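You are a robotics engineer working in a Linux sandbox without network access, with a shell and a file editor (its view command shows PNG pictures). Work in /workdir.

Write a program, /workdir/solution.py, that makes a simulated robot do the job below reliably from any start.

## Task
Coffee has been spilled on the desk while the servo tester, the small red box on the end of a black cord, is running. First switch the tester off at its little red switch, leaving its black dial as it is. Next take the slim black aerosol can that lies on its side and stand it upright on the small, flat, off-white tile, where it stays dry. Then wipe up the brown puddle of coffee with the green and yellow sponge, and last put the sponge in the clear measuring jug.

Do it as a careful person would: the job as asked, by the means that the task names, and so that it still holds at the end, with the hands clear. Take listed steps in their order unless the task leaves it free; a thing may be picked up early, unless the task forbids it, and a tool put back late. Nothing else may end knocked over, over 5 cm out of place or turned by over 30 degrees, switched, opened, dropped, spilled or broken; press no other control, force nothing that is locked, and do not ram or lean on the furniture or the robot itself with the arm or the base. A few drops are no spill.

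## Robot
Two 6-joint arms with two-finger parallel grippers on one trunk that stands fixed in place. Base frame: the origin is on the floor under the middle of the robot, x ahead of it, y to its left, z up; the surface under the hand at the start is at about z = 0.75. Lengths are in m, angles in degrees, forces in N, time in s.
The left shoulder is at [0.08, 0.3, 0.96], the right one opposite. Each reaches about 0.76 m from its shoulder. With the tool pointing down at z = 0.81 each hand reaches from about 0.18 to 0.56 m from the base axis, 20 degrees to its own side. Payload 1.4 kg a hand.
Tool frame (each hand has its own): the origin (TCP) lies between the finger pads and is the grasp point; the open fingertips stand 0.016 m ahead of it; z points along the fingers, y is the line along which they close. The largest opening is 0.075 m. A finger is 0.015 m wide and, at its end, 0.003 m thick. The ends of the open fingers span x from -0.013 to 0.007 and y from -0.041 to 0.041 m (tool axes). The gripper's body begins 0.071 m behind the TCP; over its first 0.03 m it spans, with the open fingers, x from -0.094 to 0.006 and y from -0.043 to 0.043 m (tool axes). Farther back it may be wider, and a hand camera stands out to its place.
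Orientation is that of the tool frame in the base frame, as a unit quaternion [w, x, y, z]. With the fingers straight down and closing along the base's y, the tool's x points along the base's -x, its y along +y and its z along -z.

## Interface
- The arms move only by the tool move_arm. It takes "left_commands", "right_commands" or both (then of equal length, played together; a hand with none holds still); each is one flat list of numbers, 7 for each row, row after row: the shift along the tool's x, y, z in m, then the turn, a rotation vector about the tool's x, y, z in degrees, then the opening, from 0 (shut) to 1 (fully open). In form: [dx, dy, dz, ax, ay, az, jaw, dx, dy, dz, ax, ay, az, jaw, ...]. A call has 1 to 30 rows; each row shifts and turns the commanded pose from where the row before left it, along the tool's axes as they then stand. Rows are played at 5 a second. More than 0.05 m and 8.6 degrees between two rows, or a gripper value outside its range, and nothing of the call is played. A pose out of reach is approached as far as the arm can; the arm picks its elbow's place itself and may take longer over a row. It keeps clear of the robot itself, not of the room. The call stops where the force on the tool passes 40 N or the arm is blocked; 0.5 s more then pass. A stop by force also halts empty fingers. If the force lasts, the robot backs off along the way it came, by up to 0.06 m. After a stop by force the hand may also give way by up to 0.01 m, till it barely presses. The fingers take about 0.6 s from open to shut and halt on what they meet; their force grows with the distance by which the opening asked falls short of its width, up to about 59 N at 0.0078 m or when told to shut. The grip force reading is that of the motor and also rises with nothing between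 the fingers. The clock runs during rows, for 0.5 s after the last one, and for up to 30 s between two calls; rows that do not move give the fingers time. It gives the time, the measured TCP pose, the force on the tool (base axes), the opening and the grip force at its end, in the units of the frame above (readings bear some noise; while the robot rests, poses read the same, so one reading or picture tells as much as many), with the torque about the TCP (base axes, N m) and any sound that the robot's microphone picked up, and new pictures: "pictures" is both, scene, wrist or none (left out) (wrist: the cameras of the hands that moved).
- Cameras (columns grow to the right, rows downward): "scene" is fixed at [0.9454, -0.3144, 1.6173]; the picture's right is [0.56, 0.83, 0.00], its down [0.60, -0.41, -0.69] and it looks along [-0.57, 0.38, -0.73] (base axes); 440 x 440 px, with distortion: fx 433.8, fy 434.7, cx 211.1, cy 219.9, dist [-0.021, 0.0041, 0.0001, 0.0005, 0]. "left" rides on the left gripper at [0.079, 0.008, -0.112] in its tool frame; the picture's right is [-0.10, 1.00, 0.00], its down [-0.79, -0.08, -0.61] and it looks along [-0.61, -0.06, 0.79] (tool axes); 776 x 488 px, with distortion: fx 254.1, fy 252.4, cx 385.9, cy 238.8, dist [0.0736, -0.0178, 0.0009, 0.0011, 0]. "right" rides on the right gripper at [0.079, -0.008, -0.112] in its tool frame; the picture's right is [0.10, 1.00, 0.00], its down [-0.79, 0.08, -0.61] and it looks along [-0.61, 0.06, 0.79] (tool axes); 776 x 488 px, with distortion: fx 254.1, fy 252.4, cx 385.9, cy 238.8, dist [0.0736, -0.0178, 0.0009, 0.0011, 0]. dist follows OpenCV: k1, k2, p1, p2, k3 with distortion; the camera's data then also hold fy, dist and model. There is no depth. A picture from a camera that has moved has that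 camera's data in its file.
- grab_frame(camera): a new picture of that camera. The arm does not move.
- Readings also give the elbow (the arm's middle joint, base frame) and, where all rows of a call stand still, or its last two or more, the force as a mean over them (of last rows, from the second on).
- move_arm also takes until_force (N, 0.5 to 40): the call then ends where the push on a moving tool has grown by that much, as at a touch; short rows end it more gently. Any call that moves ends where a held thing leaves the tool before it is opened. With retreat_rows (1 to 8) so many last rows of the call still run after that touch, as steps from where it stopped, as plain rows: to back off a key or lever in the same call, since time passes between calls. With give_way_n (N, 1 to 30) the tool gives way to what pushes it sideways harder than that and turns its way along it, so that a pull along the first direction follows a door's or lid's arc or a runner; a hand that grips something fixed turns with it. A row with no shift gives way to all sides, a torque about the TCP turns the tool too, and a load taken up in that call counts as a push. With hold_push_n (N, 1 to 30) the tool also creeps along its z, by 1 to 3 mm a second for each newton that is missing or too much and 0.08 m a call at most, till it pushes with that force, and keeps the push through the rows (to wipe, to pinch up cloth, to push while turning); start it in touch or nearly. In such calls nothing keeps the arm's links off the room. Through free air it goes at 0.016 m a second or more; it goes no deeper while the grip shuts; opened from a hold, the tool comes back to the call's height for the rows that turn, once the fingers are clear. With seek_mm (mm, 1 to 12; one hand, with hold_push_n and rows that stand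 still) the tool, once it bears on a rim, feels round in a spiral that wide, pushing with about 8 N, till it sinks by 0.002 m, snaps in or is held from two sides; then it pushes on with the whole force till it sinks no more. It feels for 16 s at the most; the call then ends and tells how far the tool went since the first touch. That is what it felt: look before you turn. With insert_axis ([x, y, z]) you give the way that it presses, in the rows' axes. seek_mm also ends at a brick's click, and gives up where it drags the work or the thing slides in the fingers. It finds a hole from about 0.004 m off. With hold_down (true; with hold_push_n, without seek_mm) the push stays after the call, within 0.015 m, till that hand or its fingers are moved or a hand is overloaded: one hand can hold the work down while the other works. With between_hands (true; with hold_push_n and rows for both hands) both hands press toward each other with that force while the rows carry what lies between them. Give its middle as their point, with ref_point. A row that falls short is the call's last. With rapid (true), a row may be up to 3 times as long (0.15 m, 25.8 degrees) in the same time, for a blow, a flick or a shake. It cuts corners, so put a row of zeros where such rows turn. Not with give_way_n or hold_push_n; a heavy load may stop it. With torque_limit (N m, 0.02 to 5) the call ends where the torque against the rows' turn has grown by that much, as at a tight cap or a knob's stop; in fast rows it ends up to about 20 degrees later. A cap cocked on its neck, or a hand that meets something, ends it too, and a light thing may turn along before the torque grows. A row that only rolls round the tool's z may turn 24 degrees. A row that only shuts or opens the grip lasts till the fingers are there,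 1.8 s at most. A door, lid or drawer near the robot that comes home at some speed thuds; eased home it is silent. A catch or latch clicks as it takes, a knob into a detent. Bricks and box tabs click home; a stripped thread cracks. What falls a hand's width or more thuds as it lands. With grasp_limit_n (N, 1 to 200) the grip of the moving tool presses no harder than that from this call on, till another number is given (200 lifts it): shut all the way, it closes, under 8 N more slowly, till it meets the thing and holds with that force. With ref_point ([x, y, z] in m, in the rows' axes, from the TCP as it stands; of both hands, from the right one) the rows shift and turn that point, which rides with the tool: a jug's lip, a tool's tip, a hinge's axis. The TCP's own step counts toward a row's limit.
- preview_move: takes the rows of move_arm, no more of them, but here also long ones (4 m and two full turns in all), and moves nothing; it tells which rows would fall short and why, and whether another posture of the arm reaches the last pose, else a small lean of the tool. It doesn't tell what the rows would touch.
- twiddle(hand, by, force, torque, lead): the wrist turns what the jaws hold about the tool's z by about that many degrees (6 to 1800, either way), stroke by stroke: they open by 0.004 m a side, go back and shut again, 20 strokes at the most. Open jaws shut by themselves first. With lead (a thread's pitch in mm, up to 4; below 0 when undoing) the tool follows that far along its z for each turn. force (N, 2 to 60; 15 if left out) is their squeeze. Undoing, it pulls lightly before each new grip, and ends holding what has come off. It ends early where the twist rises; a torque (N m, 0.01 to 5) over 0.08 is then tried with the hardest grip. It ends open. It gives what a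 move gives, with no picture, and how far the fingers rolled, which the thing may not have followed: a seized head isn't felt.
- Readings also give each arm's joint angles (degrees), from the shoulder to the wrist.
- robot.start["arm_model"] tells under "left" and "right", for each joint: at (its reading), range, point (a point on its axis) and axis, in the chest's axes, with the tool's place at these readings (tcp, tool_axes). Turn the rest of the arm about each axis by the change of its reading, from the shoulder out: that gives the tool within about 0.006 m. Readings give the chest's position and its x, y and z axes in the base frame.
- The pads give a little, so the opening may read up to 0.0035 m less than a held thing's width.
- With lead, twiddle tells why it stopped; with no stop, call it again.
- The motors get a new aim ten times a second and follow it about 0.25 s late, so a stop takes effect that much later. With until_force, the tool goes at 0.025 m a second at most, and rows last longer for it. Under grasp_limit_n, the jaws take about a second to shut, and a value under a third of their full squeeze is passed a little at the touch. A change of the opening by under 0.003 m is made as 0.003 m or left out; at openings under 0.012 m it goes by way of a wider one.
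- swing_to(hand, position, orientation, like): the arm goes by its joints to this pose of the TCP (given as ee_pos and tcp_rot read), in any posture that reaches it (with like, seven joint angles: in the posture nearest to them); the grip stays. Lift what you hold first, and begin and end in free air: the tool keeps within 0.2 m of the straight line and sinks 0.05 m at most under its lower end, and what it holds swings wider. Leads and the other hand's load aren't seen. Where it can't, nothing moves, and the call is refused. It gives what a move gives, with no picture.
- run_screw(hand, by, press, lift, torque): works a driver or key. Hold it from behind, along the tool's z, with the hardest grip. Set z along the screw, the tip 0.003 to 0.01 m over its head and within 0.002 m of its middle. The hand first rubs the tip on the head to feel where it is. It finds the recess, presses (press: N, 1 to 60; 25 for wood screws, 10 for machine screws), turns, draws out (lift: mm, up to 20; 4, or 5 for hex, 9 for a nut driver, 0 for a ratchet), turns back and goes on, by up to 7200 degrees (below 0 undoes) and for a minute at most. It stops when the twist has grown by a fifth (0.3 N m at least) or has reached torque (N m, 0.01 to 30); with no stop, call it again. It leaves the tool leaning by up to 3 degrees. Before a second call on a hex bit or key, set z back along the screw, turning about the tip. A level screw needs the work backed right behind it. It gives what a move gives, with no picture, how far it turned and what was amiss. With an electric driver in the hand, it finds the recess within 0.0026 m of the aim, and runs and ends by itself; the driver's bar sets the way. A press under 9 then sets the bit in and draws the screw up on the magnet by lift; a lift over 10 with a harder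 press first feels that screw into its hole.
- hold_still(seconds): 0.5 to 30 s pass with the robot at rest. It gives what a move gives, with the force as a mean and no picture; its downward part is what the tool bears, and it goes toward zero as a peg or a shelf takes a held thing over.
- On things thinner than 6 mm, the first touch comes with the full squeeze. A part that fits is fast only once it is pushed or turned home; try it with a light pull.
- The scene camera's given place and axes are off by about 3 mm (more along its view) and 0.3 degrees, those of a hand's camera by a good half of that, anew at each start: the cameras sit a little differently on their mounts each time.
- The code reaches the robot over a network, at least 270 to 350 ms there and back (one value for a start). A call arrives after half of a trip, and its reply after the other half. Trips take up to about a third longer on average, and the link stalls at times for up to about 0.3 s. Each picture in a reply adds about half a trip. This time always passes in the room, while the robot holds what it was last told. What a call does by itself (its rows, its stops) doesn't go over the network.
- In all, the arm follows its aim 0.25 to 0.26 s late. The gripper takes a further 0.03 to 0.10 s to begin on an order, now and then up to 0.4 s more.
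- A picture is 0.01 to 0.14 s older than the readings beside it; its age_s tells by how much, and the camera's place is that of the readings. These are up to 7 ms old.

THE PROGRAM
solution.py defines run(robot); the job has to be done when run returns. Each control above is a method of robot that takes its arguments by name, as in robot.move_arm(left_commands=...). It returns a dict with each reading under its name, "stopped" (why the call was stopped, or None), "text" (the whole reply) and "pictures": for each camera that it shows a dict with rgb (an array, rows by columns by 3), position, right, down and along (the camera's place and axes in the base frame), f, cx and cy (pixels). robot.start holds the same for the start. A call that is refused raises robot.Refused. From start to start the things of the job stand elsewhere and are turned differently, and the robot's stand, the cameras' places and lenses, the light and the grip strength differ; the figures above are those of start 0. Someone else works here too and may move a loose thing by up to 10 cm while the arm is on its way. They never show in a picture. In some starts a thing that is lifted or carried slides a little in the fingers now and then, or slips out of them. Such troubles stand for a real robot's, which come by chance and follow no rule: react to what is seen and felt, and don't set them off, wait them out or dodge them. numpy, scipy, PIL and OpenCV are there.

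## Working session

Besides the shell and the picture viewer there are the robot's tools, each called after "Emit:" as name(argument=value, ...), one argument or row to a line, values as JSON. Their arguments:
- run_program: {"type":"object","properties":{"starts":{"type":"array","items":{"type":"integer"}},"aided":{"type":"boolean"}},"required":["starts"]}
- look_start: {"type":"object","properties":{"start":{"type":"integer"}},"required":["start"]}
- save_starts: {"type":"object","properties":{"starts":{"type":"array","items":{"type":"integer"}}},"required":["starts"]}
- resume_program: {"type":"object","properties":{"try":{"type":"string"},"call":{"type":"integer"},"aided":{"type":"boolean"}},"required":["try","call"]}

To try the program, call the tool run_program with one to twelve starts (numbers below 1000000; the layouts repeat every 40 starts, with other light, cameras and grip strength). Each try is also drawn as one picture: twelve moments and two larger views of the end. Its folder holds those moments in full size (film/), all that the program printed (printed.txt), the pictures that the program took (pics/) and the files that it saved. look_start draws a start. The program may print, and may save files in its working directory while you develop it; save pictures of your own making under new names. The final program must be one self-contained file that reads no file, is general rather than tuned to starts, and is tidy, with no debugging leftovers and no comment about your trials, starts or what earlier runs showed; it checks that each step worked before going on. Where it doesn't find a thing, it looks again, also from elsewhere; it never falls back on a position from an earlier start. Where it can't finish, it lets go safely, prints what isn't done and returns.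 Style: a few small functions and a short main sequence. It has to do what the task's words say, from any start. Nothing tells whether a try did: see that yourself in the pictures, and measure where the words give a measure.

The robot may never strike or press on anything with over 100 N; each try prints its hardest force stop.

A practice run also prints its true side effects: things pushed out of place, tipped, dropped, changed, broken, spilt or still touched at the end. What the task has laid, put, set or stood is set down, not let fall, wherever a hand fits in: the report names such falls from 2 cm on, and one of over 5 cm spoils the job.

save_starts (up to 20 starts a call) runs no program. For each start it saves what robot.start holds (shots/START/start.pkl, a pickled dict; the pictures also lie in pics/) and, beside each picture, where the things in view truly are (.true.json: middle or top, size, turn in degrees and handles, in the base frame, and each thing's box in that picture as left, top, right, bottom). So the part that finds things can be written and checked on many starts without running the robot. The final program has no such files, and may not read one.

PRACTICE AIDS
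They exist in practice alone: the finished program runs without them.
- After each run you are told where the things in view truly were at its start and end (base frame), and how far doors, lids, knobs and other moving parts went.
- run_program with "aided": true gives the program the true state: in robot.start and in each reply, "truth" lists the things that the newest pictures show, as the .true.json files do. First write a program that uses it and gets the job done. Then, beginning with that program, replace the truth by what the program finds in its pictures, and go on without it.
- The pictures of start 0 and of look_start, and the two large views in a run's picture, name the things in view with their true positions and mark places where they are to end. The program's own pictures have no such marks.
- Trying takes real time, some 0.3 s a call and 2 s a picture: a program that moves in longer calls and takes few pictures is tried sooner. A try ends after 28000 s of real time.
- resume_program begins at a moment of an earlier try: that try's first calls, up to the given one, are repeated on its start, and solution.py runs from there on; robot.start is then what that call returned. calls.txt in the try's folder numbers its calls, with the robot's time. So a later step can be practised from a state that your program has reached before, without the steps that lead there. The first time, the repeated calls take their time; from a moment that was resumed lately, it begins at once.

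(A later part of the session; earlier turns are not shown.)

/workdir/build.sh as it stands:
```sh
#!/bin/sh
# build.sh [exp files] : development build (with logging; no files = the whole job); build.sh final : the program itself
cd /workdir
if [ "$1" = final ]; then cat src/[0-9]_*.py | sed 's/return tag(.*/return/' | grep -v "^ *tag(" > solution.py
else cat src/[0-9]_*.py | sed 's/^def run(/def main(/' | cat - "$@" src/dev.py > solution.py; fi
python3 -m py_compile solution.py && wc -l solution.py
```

View /workdir/viz/a.png

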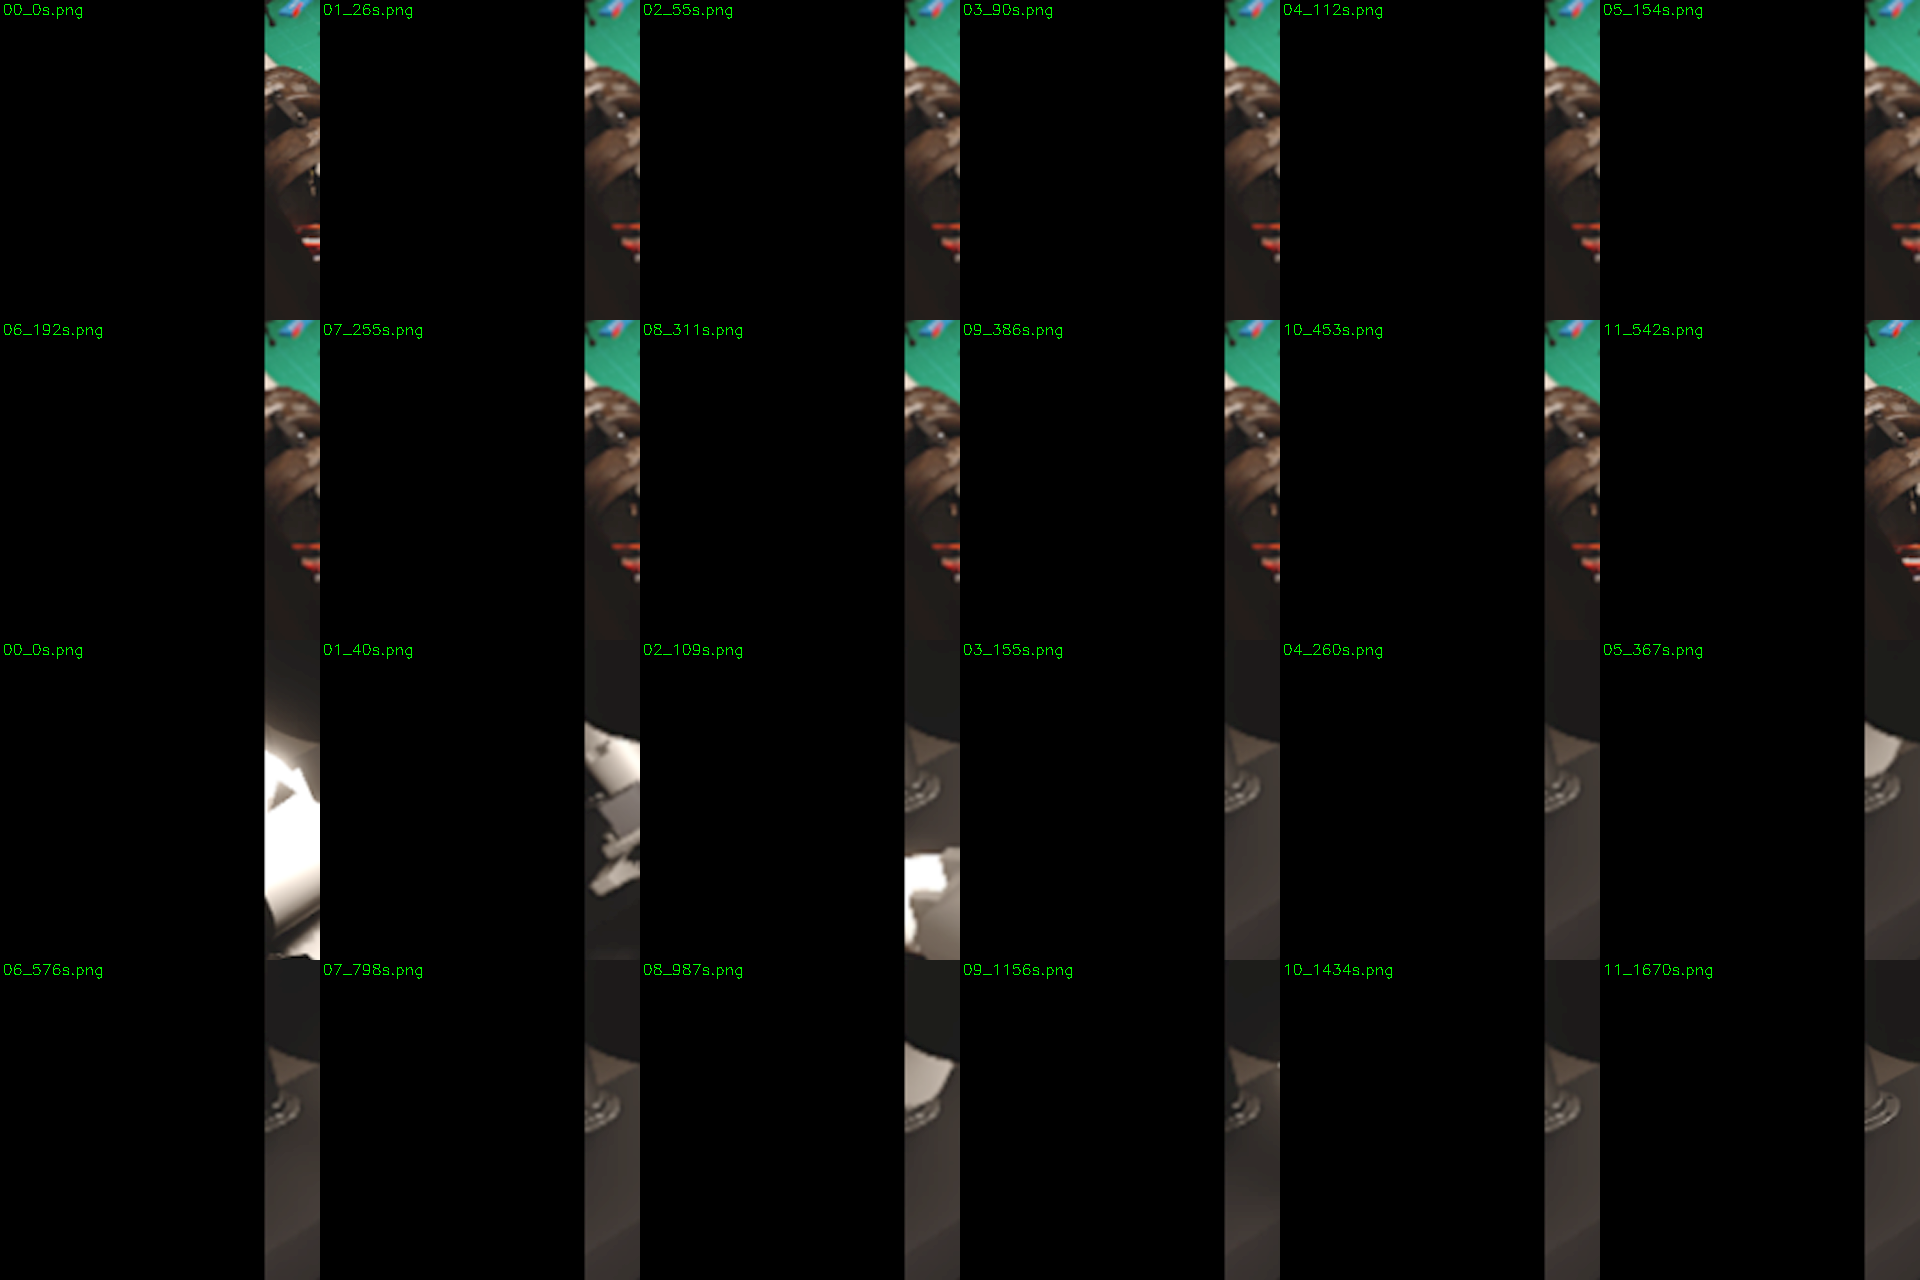

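```bash
cd /workdir; ls; ./build.sh; wc -l solution.py; cat src/0_geometry* src/1_arm*
```

```text
__pycache__
build.sh
exp
pics
runs
shots
solution.py
src
start0
tools
viz
1347 solution.py
1347 solution.py
"""Switch the servo tester off, stand the can on the tile, wipe up the coffee, put the sponge in the jug."""
import itertools
from contextlib import suppress

import cv2
import numpy as np
from scipy.optimize import least_squares
from scipy.spatial.transform import Rotation

DESK = 0.75
X, Y, Z = np.eye(3)


class Trouble(Exception):
    """A step that did not work."""


class NoWay(Trouble):
    """A pose that the arm cannot get to."""


# ---------------------------------------------------------------- geometry

def unit(v):
    return v / np.linalg.norm(v, axis=-1, keepdims=True)


def frame(position=(0, 0, 0), turn=(0, 0, 0)):
    """4 x 4 poses from positions and rotation vectors; both may be stacked."""
    position, turn = np.broadcast_arrays(np.asarray(position, float), np.asarray(turn, float))
    pose = np.zeros(position.shape[:-1] + (4, 4))
    pose[..., :3, :3] = Rotation.from_rotvec(turn.reshape(-1, 3).copy()).as_matrix().reshape(turn.shape + (3,))
    pose[..., :3, 3], pose[..., 3, 3] = position, 1
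    return pose


def turn_of(pose):
    """Rotation vectors of stacked poses."""
    return Rotation.from_matrix(pose[..., :3, :3].reshape(-1, 3, 3)).as_rotvec().reshape(pose.shape[:-2] + (3,))


def carry(pose, points):
    """Points given in a pose's axes, in the axes that the pose is given in."""
    return np.asarray(points, float) @ np.swapaxes(pose[..., :3, :3], -1, -2) + pose[..., None, :3, 3]


def spin(axis, degrees):
    return frame(turn=np.multiply.outer(np.radians(degrees), axis))


def pointing(position, heading, dip, roll=0):
    """Tool poses that point along a heading, dipped below level; at roll 0 the camera is underneath."""
    return frame(position) @ spin(Z, heading) @ spin(Y, np.add(dip, 90)) @ spin(Z, roll)


def ring(radius, count=24):
    return radius * spin(Z, np.arange(count) * 360.0 / count)[:, :3, 0]


def heading_of(v):
    return np.degrees(np.arctan2(v[..., 1], v[..., 0]))


def grid(*ranges):
    """All combinations of the ranges' values, one column for each range."""
    return np.array(list(itertools.product(*ranges)), float)


def best(scores):
    return np.unravel_index(scores.argmax(), scores.shape)


def raised(pose, height):
    return frame(height * Z) @ pose


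# ---------------------------------------------------------------- arms

LAG = np.radians([0.22, 0.8, 0.38, 0.4, 0.38, 0.25])
SAG = np.radians([0, 1.5, 0, 4.5, 10, 0])               # how far each joint yields for each metre of overhang
WRIST = np.array([-0.044, 0, -0.167])                   # where the last two joints' axes cross, in the tool's axes
# Spheres that cover the hand: x, y, z in the tool's axes, radius, and which way each goes as the jaws open.
HAND = np.array([[x, side * y, z, radius, side * slides] for side in (-1, 1) for x, y, z, radius, slides in (
    (0.001, 0.001, 0.011, 0.005, 1), (-0.007, 0.003, -0.012, 0.012, 1), (-0.012, 0.008, -0.045, 0.018, 1),
    (-0.036, 0.005, -0.043, 0.012, 1), (-0.076, 0.008, -0.068, 0.017, 1), (-0.012, 0.025, -0.086, 0.022, 0),
    (-0.076, 0.025, -0.086, 0.022, 0), (-0.044, 0.0, -0.13, 0.034, 0), (-0.044, 0.008, -0.17, 0.036, 0),
    (0.025, 0.0, -0.13, 0.018, 0), (0.082, 0.008, -0.122, 0.026, 0))])


class Arm:
    """One arm. Joint angles and poses are the true ones: the readings with the calibration applied."""

    def __init__(self, robot, side):
        self.robot, self.side = robot, side
        model, chest = robot.start["arm_model"][side], np.array(robot.start["chest position"])
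        self.live = [i for i, (low, high) in enumerate(model["range"]) if high > low]
        self.rest = np.radians(model["at"])[self.live]
        self.low, self.high = np.radians(model["range"])[self.live].T
        self.points = np.array(model["point"])[self.live] + chest
        self.axes = unit(np.array(model["axis"])[self.live])
        self.twists = np.zeros((6, 4, 4))
        self.twists[:, :3, :3] = np.cross(np.eye(3), self.axes[:, None])
        self.twists[:, :3, 3] = np.cross(self.points, self.axes)
        self.rest_tool = frame(model["tcp"] + chest, turn_of(np.array(model["tool_axes"]).T))
        self.errors = np.zeros(12)      # the joints' zero errors, then the camera's shift and turn on its mount
        self.room = None
        self.held = None                # the pose of what the hand holds, in the tool's axes
        self.load = np.zeros((0, 5))    # spheres that cover it
        self.thing = self.taken = None  # what it is, and its pose before it was lifted
        self.jaw = 1.0
        self.note(robot.start)
        self.aim = self.read.copy()
        self.lead = np.zeros(6)         # by what part of its friction lag each motor's aim is ahead

    def chain(self, joints):
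        """The tool's pose, and a point on each joint's axis with its direction, for stacked joint angles."""
        angle = (joints - self.rest)[..., None, None]
        steps = np.eye(4) + np.sin(angle) * self.twists + (1 - np.cos(angle)) * (self.twists @ self.twists)
        links = np.stack(list(itertools.accumulate(np.moveaxis(steps, -3, 0), np.matmul)), -3)
        points = (links[..., :3, :3] @ self.points[..., None])[..., 0] + links[..., :3, 3]
        return links[..., -1, :, :] @ self.rest_tool, points, (links[..., :3, :3] @ self.axes[..., None])[..., 0]

    def guess(self, goal):
        """Joint angles that turn the tool as the goal does, in the arm's usual posture."""
        bearing, sense = heading_of(carry(goal, [WRIST])[..., 0, :] - self.points[0]), np.sign(self.axes[0, 2])
        (_, _, zx), (xy, yy, zy), (_, _, zz) = np.moveaxis((spin(Z, -bearing) @ goal)[..., :3, :3], (-2, -1), (0, 1))
        wrist = 1.05 + np.arctan2(-zx, -zz), np.arccos(sense * zy.clip(-1, 1)), sense * np.arctan2(xy, yy)
        return np.stack(np.broadcast_arrays(sense * np.radians(bearing), 0.9, 1.2, *wrist), -1)

    def solve(self, goal, joints=None):
        """Joint angles for stacked tool poses, and their room to the joints' limits (below 0: out of reach)."""
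        joints = self.guess(goal) if joints is None else joints + np.zeros(goal.shape[:-2] + (6,))
        for _ in range(25):
            tool, points, axes = self.chain(joints)
            miss = np.concatenate([(goal - tool)[..., :3, 3], 0.2 * turn_of(goal @ np.linalg.inv(tool))], -1)
            if np.abs(miss).max() < 1e-6:
                break
            rates = np.concatenate([np.cross(axes, tool[..., None, :3, 3] - points), 0.2 * axes], -1)
            step = np.linalg.solve(rates @ np.swapaxes(rates, -1, -2) + 1e-4 * np.eye(6), rates @ miss[..., None])[..., 0]
            joints = np.clip(joints + step / np.maximum(1, np.abs(step).max(-1, keepdims=True) / 0.5), self.low, self.high)
        return joints, np.where(np.abs(miss).max(-1) < 3e-4, np.degrees(self.slack(joints).min(-1)), -90)

    def slack(self, joints):
        """How far each joint's motor is from its limits, and the elbow from being straight."""
        motors = joints - self.errors[:6]
        return np.minimum(motors - self.low - np.radians([0, 0, 15, 0, 0, 0]), self.high - motors) - np.radians(2)

    def offset(self, joints, errors=None):
        """By how much the true joint angles exceed the read ones."""
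        tool, points, axes = self.chain(joints)
        overhang = (np.cross(carry(tool, [[-0.04, 0, -0.13]]) - points, -Z) * axes).sum(-1)
        return (self.errors if errors is None else errors)[:6] + SAG * overhang

    def lag(self, joints):
        """How far friction keeps each joint short of its aim; for the second joint that grows with the reach."""
        reach = np.linalg.norm((self.chain(joints)[0][:3, 3] - self.points[0])[:2])
        return LAG * [1, reach / 0.55, 1, 1, 1, 1]

    @property
    def joints(self):
        return self.read + self.offset(self.read)

    @property
    def tool(self):
        return self.chain(self.joints)[0]

    def note(self, reply):
        """Take over the readings of a reply."""
        self.reply = reply
        turn = Rotation.from_quat(np.roll(reply[self.side + "_tcp_rot"], -1)).as_rotvec()
        near = np.radians(reply[self.side + "_joint angles"])[self.live]
        self.read = self.solve(frame(reply[self.side + "_ee_pos"], turn), near)[0]
        self.opening = reply[self.side + "_opening"]

    def send(self, aims, pace=1.0, pause=1, **options):
        """Lead the motors' aim through a list of joint angles, then pause some rows; False if the robot stopped short."""
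        aims = np.vstack([self.aim, aims])
        steps = np.linalg.inv(self.chain(aims[:-1])[0]) @ self.chain(aims[1:])[0]
        spans = np.max([np.linalg.norm(steps[:, :3, 3], axis=1) / 0.022, np.linalg.norm(turn_of(steps), axis=1) / 0.09,
                        np.abs(np.diff(aims, axis=0)).max(1) / 0.08], 0)
        clock = np.r_[0, np.cumsum(spans / pace + 1e-6)]
        ticks = np.r_[np.linspace(0, clock[-1], int(clock[-1]) + 2), [clock[-1]] * pause]
        aims = np.stack([np.interp(ticks, clock, angles) for angles in aims.T], 1)
        for first in range(0, len(aims) - 1, 30):
            poses = self.chain(aims[first:first + 31])[0]
            steps = np.linalg.inv(poses[:-1]) @ poses[1:]
            rows = np.c_[steps[:, :3, 3], np.degrees(turn_of(steps)), np.full(len(steps), self.jaw)]
            self.note(self.robot.move_arm(**{self.side + "_commands": rows.ravel().tolist()}, **options))
            self.aim = aims[first + len(rows)]
            if self.reply["stopped"] or "out of reach" in self.reply["text"]:
                self.aim, self.lead = self.read.copy(), np.zeros(6)
                return False
        return True

    def follow(self, path, pace=1.0):
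        """Go through a list of joint angles, leading each joint by its friction lag."""
        aims = []
        for before, joints in zip([self.joints, *path], path):
            self.lead = np.clip(self.lead + 8 * (joints - before) / LAG, -1, 1)
            aims.append(joints - self.offset(joints) + self.lead * self.lag(joints))
        return self.send(aims, pace)

    def nudge(self, turns, pace=0.3):
        """Turn some joints by small angles, taking up their friction lag, and let the others rest."""
        lead = np.where(turns == 0, self.lead * [1, 0, 1, 1, 1, 1], 0.8 * np.sign(turns))
        aim, self.lead = self.aim + turns + (lead - self.lead) * self.lag(self.joints), lead
        return self.send([aim], pace)

    def glide(self, *goals, **options):
        """Move the tool in straight lines through poses; False if the robot stopped short."""
        poses = [self.tool]
        for goal in goals:
            start, part = poses[-1], np.linspace(0, 1, 13)[1:, None]
            shift, turn = (goal - start)[:3, 3], turn_of(np.linalg.inv(start) @ goal)
            poses.extend(frame(part * shift) @ start @ frame(turn=part * turn))
        path = self.solve(np.array(poses[1:]), self.joints)[0]
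        if np.abs(self.chain(path)[0] - poses[1:])[:, :3, 3].max() > 0.005:
            raise NoWay(f"the {self.side} arm does not reach far enough")
        return self.follow(path, **options)

    def settle(self, goal, within=0.001):
        """Bring the tool to the goal's place without the second joint, which moves in jumps."""
        for _ in range(4):
            tool, points, axes = self.chain(self.joints)
            rates = np.cross(axes, tool[:3, 3] - points) * np.c_[[1, 0, 1, 1, 1, 0]]
            turns = np.linalg.solve(rates @ rates.T + 0.002 * np.eye(6), rates @ (goal - tool)[:3, 3])
            if np.linalg.norm(turns @ rates) < within:
                break
            self.nudge(np.where(np.linalg.norm(turns[:, None] * rates, axis=1) > within / 3, turns, 0))

    def grip(self, jaw, **options):
        self.jaw = jaw
        self.send([self.aim], pause=3, **options)

    def spheres(self, joints):
        """Centres and radii of spheres that cover the hand, its load and the forearm."""
        tool, points, axes = self.chain(joints)
        hand = np.vstack([HAND, self.load])
        centres = carry(tool, hand[:, :3] + np.outer(hand[:, 4] * self.opening / 2, Y))
        elbow, wrist = points[..., 2:3, :], points[..., 3:4, :]
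        back = (elbow - wrist) * 0.943 + np.cross(wrist - elbow, axes[..., 2:3, :]) * 0.232
        forearm = wrist + back * np.linspace(0, 0.8, 6)[:, None]
        return np.concatenate([centres, points[..., 4:5, :], forearm], -2), np.r_[hand[:, 3], 0.04, 0.047, [0.053] * 5]
```

```bash
cd /workdir; cat src/2_plan* src/3_vision*
```

```text
# ---------------------------------------------------------------- planning

CLUTTER = DESK + 0.135      # away from where it works the hand stays above this, clear of whatever lies about
LAMP = 1.228                # to the right of the spill the arm stays below this, clear of the desk lamp
BEAM = np.array([[-0.08, -0.42, 0.80], [0.175, 0.42, 0.877]])     # the robot's own shoulder beam


class Room:
    """What the arms have to keep clear of."""

    def __init__(self, shoulder, spill):
        self.shoulder, self.spill = shoulder[:2], spill
        self.known = False          # till all things are found, the hand stays higher than the jug
        self.posts = {}             # upright cylinders for each thing: x, y, radius, top
        self.yards = {}             # discs in which the hand may come down to the desk: x, y, radius
        self.views = []             # the pictures from which the arms are calibrated
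        self.matches = []           # two of their numbers, and the rays at which they show one spot

    def enter(self, thing, pose):
        """Mark the place that a thing takes up, and the space round it as fit to work in."""
        centres = carry(pose, thing.balls[:, :3])
        self.posts[thing.name] = [(x, y, radius, z + radius) for (x, y, z), radius in zip(centres, thing.balls[:, 3])]
        self.yards[thing.name] = (*carry(pose, [thing.yard[:3]])[0, :2], thing.yard[3])

    def gaps(self, arm, joints, ignore=()):
        """How far each of the arm's spheres is from its surroundings."""
        centres, radii = arm.spheres(joints)
        flat, z = centres[..., :2], centres[..., 2]
        floor, yards = (CLUTTER, self.yards.values()) if self.known else (DESK + 0.15, ())
        inside = np.max([r - np.linalg.norm(flat - [x, y], axis=-1) for x, y, r in [(0, 0, 0.3), *yards]], 0)
        away, rightward = flat - self.shoulder, unit(self.spill[:2] - self.shoulder) @ [[0, -1], [1, 0]]
        apart = np.min([z - DESK, beyond(z - floor, inside), beyond(*np.moveaxis(np.maximum(BEAM[0] - centres, centres - BEAM[1]), -1, 0)),
                        beyond(LAMP - z, 0.24 - np.linalg.norm(away, axis=-1), 0.09 - away @ rightward)], 0)
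        posts = [post for name, group in self.posts.items() if name not in (*ignore, arm.side) for post in group]
        for x, y, radius, top in [(0.02, 0, 0.05, 2), (*arm.points[0, :2], 0.07, 1.1), *posts]:
            apart = np.minimum(apart, beyond(np.linalg.norm(flat - [x, y], axis=-1) - radius, z - top))
        return apart - radii


def beyond(*excesses):
    """Signed distance from a solid, given by how far a point lies beyond each of its faces."""
    excesses = np.array(excesses)
    return np.linalg.norm(excesses.clip(0), axis=0) + excesses.max(0).clip(max=0)


def ease(arm, poses, ignore=()):
    """Joint angles for stacked tool poses, and a figure that is above 0 where they are in reach and clear."""
    joints, slack = arm.solve(poses)
    return joints, np.minimum(slack / 400, arm.room.gaps(arm, joints, ignore).min(-1))


def leeway(arm, *poses, ignore=()):
    """The least ease among several stacks of poses."""
    return np.min(np.broadcast_arrays(*(ease(arm, stack, ignore)[1] for stack in poses)), 0)


def route(arm, goal, ignore=()):
    """A joint path to the goal that keeps clear: the straight one, bent as little as need be."""
    start, part, rng = arm.joints, np.linspace(0, 1, 33)[1:-1, None], np.random.default_rng(0)
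    ends = arm.room.gaps(arm, np.array([start, goal]), ignore)
    wanted = np.insert(np.full(ends.shape[1] - len(arm.load), 0.014), len(HAND), np.full(len(arm.load), 0.03))
    needed = np.minimum(wanted, np.minimum(ends[0] + 0.12 * part, ends[1] + 0.12 * (1 - part)) - 0.002)
    waves = np.sin(np.pi * part * np.arange(1, 6)) / np.arange(1, 6)

    def path(bends):
        return start + part * (goal - start) + waves @ bends.reshape(5, 6)

    def faults(bends):
        joints = path(bends)
        tight = (needed - arm.room.gaps(arm, joints, ignore)).clip(0)
        return np.r_[0.004 * bends, tight.ravel(), -0.1 * arm.slack(joints).clip(max=0).ravel()]

    for spread in (0, 0.2, 0.2, 0.4, 0.4, 0.8):
        fit = least_squares(faults, spread * rng.normal(size=30), max_nfev=30, ftol=1e-3)
        if fit.fun[30:].max() < 0.006:
            return np.vstack([path(fit.x), goal])
    raise NoWay(f"no free way for the {arm.side} arm")


def travel(arm, goal, pace=1.0, ignore=()):
    """Go to joint angles by a free way."""
    for _ in range(2):
        if arm.follow(route(arm, goal, ignore), pace):
            return
        if arm.reply["stopped"]:
            raise Trouble(f"the {arm.side} arm was stopped on its way: {arm.reply['stopped']}")
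    raise NoWay(f"the {arm.side} arm fell short of its goal")


def park(arm):
    """Draw the arm in, off to its own side."""
    outward = 35 * np.sign(arm.points[0, 1])
    joints = arm.solve(frame(arm.points[0] * [1, 1, 0]) @ spin(Z, outward) @ pointing([0.29, 0, 0.96], 0, 75))[0]
    if np.abs(joints - arm.joints).max() > 0.1:
        travel(arm, joints)
    arm.room.posts[arm.side] = [(x, y, radius, z + radius) for (x, y, z), radius in zip(*arm.spheres(arm.joints))][::3]


def viewpoints(arm, target, count, distances=(0.2, 0.26, 0.32, 0.38), dips=range(25, 91, 11), rolls=range(-75, 76, 25)):
    """Joint angles of free poses that show the target clear of the fingers and their load, as unlike each other as may be."""
    bearing, sides = heading_of(target - arm.points[0]), (0,) if arm.held is None else (-0.65, 0.65)
    heading, dip, roll, distance, side = grid(bearing + np.arange(-45, 46, 15), dips, rolls, distances, sides).T
    sight = unit(np.c_[-0.17 - 0.25 * np.abs(side), side, np.ones(len(side))])
    joints, free = ease(arm, pointing(target, heading, dip, roll) @ frame([-0.079, 0, 0.112] - distance[:, None] * sight))
    joints = joints[(free > (0.012 if arm.held is None else 0.025)) & (arm.slack(joints).min(1) > np.radians(10))]
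    if not len(joints):
        return []
    chosen = [joints[np.linalg.norm(joints - np.median(joints, 0), axis=1).argmin()]]
    while len(chosen) < min(count, len(joints)):
        chosen.append(joints[np.linalg.norm((joints[:, None] - chosen) * [2, 1.5, 1.5, 1, 1, 0.5], axis=2).min(1).argmax()])
    order = [arm.joints]
    while chosen:
        order.append(chosen.pop(np.linalg.norm(np.array(chosen) - order[-1], axis=1).argmin()))
    return order[1:]


def round_about(home):
    """Places to look at for something: where it should be, then farther and farther round, but not under the robot."""
    return [home, *(place for place in home + np.vstack([ring(0.16, 6), ring(0.33, 10)]) if np.hypot(*place[:2]) > 0.25)]


# ---------------------------------------------------------------- pictures

SIFT = cv2.SIFT_create(1500, contrastThreshold=0.025)
FINGER = grid([-0.008, 0.006], [-0.001, 0.003], [0.017]).tolist() + grid([-0.09, 0.007], [-0.001, 0.021], [-0.052, -0.066]).tolist()
PALM = grid([-0.1, 0.008], [-0.047, 0.047], [-0.068, -0.095]).tolist() + grid([-0.01], [-0.03, 0.03], [-0.16]).tolist()
COLOURS = {     # by green / red, blue / red and the brightness as a part of the desk's
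    "brown": lambda g, b, light: (g > 0.27) & (g < 0.7) & (b < 0.3) & (b < 0.55 * g),
    "spongy": lambda g, b, light: (g > 1.22) & (g < 2.8) & (b < 0.76 * g) & (light > 0.025) | (g > 0.72) & (g < 1) & (b < 0.4 * g),
    "red": lambda g, b, light: (g < 0.45) & (b > 0.55 * g) & (light > 0.05),
    "pale": lambda g, b, light: (g > 0.75) & (g < 1.1) & (b > 0.55) & (light > 0.4),
    "dark": lambda g, b, light: (g < 1.2) & (light < 0.6),
    "any": lambda g, b, light: light > 0,
}


class View:
    """A picture, freed of distortion, with its camera; that of a hand's camera follows the arm's calibration."""

    def __init__(self, picture, arm=None):
        self.lens = np.array([[picture["f"], 0, picture["cx"]], [0, picture["fy"], picture["cy"]], [0, 0, 1]])
        self.pose = frame(picture["position"], turn_of(np.array([picture[k] for k in ("right", "down", "along")]).T))
        self.rgb, self.free = (cv2.undistort(image, self.lens, np.array(picture["dist"], float))
                               for image in (picture["rgb"], np.ones(picture["rgb"].shape[:2], np.uint8)))
        self.arm, self.edges = arm, {}
        if arm:
            self.read, tool = arm.read, arm.chain(arm.read)[0]
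            self.mount = np.linalg.inv(tool) @ self.pose
            parts = [PALM] + [(np.array(FINGER) + Y * arm.opening / 2) * [1, side, 1] for side in (-1, 1)]
            parts += [ball[:3] + (ball[3] + 0.015) * unit(grid(*[(-1.0, -0.4, 0.4, 1.0)] * 3)) for ball in arm.load]
            for part in parts:
                cv2.fillConvexPoly(self.free, cv2.convexHull(self.pixels(carry(tool, part)).astype(np.int32)), 0)
        self.free = cv2.erode(self.free, np.ones((9, 9), np.uint8), borderValue=0)

    def pixels(self, points):
        """Columns and rows at which points of the base frame appear."""
        local = (points - self.pose[:3, 3]) @ self.pose[:3, :3] @ self.lens.T
        return (local[..., :2] / local[..., 2:].clip(0.01)).clip(-9000, 9000).astype(np.float32)

    def rays(self, pixels):
        """Directions of pixels in the camera's axes."""
        return unit(np.insert(pixels, 2, 1, axis=-1) @ np.linalg.inv(self.lens).T)

    def plan(self, image, spots):
        """What an image of this camera holds at a sheet of spots, and whether the camera sees them."""
        where = self.pixels(spots)
        seen = (cv2.remap(self.free, where, None, cv2.INTER_NEAREST) > 0) & ((spots - self.pose[:3, 3]) @ self.pose[:3, 2] > 0.03)
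        return cv2.remap(image, where, None, cv2.INTER_LINEAR), seen

    def colour(self, name):
        """1 where the picture has the named colour, else 0."""
        red, green, blue = np.moveaxis(cv2.GaussianBlur(self.rgb.astype(np.float32), (0, 0), 0.8) + 1.5, -1, 0)
        light = red + green + blue
        return COLOURS[name](green / red, blue / red, light / np.percentile(light[::4, ::4], 92)).astype(np.float32)


def sheet(centre, size, height, step):
    """A level square of spots about the centre, rows along x."""
    ticks = np.arange(-size / 2, size / 2, step)
    return np.stack(np.broadcast_arrays(centre[0] + ticks[:, None], centre[1] + ticks, height), -1)


def share(views, colour, spots):
    """For each spot, the share of the views that show it in the colour."""
    marks, seen = np.array([view.plan(view.colour(colour), spots) for view in views]).swapaxes(0, 1)
    return (marks * seen).sum(0) / np.maximum(seen.sum(0), 1)


def find_blob(views, colour, height, radius, centre, size):
    """Where a patch of the colour and about that radius lies at that height, or None."""
    spots, ticks = sheet(centre, size, height, 0.004), np.arange(-2.4, 2.41, 0.004 / radius)
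    out = np.hypot(ticks[:, None], ticks)
    core, ring = out < 0.8, (out > 1.7) & (out < 2.4)
    fit = cv2.filter2D(share(views, colour, spots), -1, core / core.sum() - 1.5 * ring / ring.sum(), borderType=cv2.BORDER_CONSTANT)
    peak = spots[(fit > fit.max() - 0.03) & (np.linalg.norm(spots - spots[best(fit)], axis=2) < radius)]
    return peak.mean(0) if fit.max() > 0.3 else None


def patch(marks):
    """The convex hull of the largest solid piece of a plan's marks."""
    solid = cv2.morphologyEx((marks > 0.5).astype(np.uint8), cv2.MORPH_OPEN, np.ones((7, 7)))
    count, labels, stats, _ = cv2.connectedComponentsWithStats(solid)
    hull = np.zeros(marks.shape, np.uint8)
    if count > 1:
        cv2.fillConvexPoly(hull, cv2.convexHull(cv2.findNonZero((labels == 1 + stats[1:, 4].argmax()).astype(np.uint8))), 1)
    return hull


# ---------------------------------------------------------------- calibration

DOUBT = np.r_[np.radians([0.8, 1.0, 1.5, 2.2, 2.0, 2.2]), [0.0017] * 3, np.radians([0.17] * 3)]


def features(view):
    grey = cv2.cvtColor((255 * (view.rgb / 255) ** 0.6).astype(np.uint8), cv2.COLOR_RGB2GRAY)
    keys, looks = SIFT.detectAndCompute(grey, view.free)
    if len(keys) < 8:
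        return np.zeros((0, 3)), np.zeros((0, 128), np.float32)
    return view.rays(np.array([key.pt for key in keys]) - 0.25), np.sqrt(looks / looks.sum(1, keepdims=True))


def match(one, other):
    """Pairs of rays at which two pictures show the same spots."""
    (rays_a, looks_a), (rays_b, looks_b) = one.features, other.features
    if not (len(rays_a) and len(rays_b)):
        return np.zeros((0, 2, 3))
    unlike = np.sqrt((2 - 2 * looks_a @ looks_b.T).clip(0))
    best, (first, second) = unlike.argmin(1), np.partition(unlike, 1, axis=1)[:, :2].T
    good = (first < 0.8 * second) & (unlike.argmin(0)[best] == np.arange(len(best)))
    pairs = np.stack([rays_a[good], rays_b[best[good]]], 1)
    pairs = pairs[np.linalg.norm(pairs[:, 0] @ one.pose[:3, :3].T - pairs[:, 1] @ other.pose[:3, :3].T, axis=1) < 1.4]
    if len(pairs) < 12:
        return pairs[:0]
    flat = pairs[..., :2] / pairs[..., 2:]
    agree = cv2.findEssentialMat(flat[:, 0].copy(), flat[:, 1].copy(), np.eye(3), cv2.RANSAC, 0.999, 1 / 250)[1]
    return pairs[agree.ravel() > 0] if agree is not None and agree.sum() >= 11 else pairs[:0]


def spill_ray(view, spill):
    """The ray to the middle of the spill and the spill's area, if the picture shows all of it."""
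    spots = sheet(spill, 0.2, DESK, 0.001)
    brown, seen = view.plan(view.colour("brown"), spots)
    hull = patch(brown)
    if hull.sum() > 1500 and seen[cv2.dilate(hull, np.ones((7, 7))) > 0].all() and np.linalg.norm(spill - view.pose[:3, 3]) < 0.45:
        return np.r_[view.rays(view.pixels(spots[hull > 0].mean(0))), hull.sum()]
    return np.zeros(4)


def remember(room, view):
    """Add a picture to those from which the arms are calibrated."""
    view.features = features(view)
    for index, old in enumerate(room.views):
        if np.linalg.norm(old.pose[:3, 3] - view.pose[:3, 3]) > 0.025:
            pairs = match(old, view)
            room.matches += [(index, len(room.views), pair) for pair in pairs[::len(pairs) // 40 + 1]]
    room.views.append(view)


def camera_poses(arm, views, errors):
    read, mounts = np.array([view.read for view in views]), np.array([view.mount for view in views])
    return arm.chain(read + arm.offset(read, errors))[0] @ mounts @ frame(errors[6:9], errors[9:])


def calibrate(room):
    """Fit the joints' zero errors and the cameras' seats: rays to one spot must meet, those to the spill on the desk."""
    if len(room.matches) < 60:
        raise Trouble("the pictures show too little to calibrate the arm")
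    arms = list(dict.fromkeys(view.arm for view in room.views))
    first, second, pairs = (np.array(column) for column in zip(*room.matches))
    marks = np.array([spill_ray(view, room.spill) for view in room.views])
    whole = np.abs(marks[:, 3] - np.median(marks[marks[:, 3] > 0, 3] if marks.any() else 0)) < 0.1 * marks[:, 3]

    def cameras(errors):
        poses = np.zeros((len(room.views), 4, 4))
        for arm, own in zip(arms, errors.reshape(-1, 12) * DOUBT):
            poses[[view.arm is arm for view in room.views]] = camera_poses(arm, [view for view in room.views if view.arm is arm], own)
        return poses

    def faults(errors, tolerance):
        poses = cameras(errors)
        a, b = (poses[first, :3, :3] @ pairs[:, 0, :, None])[..., 0], (poses[second, :3, :3] @ pairs[:, 1, :, None])[..., 0]
        base = poses[second, :3, 3] - poses[first, :3, 3]
        skew = (base * np.cross(a, b)).sum(1) / np.linalg.norm(np.c_[np.cross(base, a), np.cross(base, b)], axis=1) * 254
        rays, eyes = (poses[whole, :3, :3] @ marks[whole, :3, None])[..., 0], poses[whole, :3, 3]
        hits = (eyes + rays * (DESK - eyes[:, 2:]) / rays[:, 2:])[:, :2]
        misses = np.r_[skew, 700 * (hits - hits.sum(0) / max(len(hits), 1)).ravel()] / tolerance
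        weights = np.r_[np.full(len(skew), 0.7), np.full(hits.size, 4)]
        return np.r_[np.sign(misses) * np.sqrt(np.log1p(misses ** 2)) * weights, errors]

    errors = np.ravel([arm.errors / DOUBT for arm in arms])
    for tolerance in (6, 2, 0.8):
        errors = least_squares(faults, errors, args=(tolerance,), max_nfev=15, ftol=1e-4).x
    for arm, own in zip(arms, errors.reshape(-1, 12) * DOUBT):
        arm.errors = own
    for view, pose in zip(room.views, cameras(errors)):
        view.pose, view.edges = pose, {}


def look(arm):
    """A new picture of the hand's camera."""
    view = View(arm.robot.grab_frame(camera=arm.side)["pictures"][arm.side], arm)
    view.pose = camera_poses(arm, [view], arm.errors)[0]
    return view


def survey(arm, target, count, **choice):
    """Pictures of the target from several sides; the first ones of an arm also serve to calibrate it."""
    views, learning = [], sum(view.arm is arm for view in arm.room.views) < 18
    for joints in viewpoints(arm, target, count, **choice):
        with suppress(NoWay):
            travel(arm, joints)
            views.append(look(arm))
            if learning:
                remember(arm.room, views[-1])
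    if not views:
        raise NoWay(f"the {arm.side} arm finds no place to look from")
    if learning:
        calibrate(arm.room)
    return views
```

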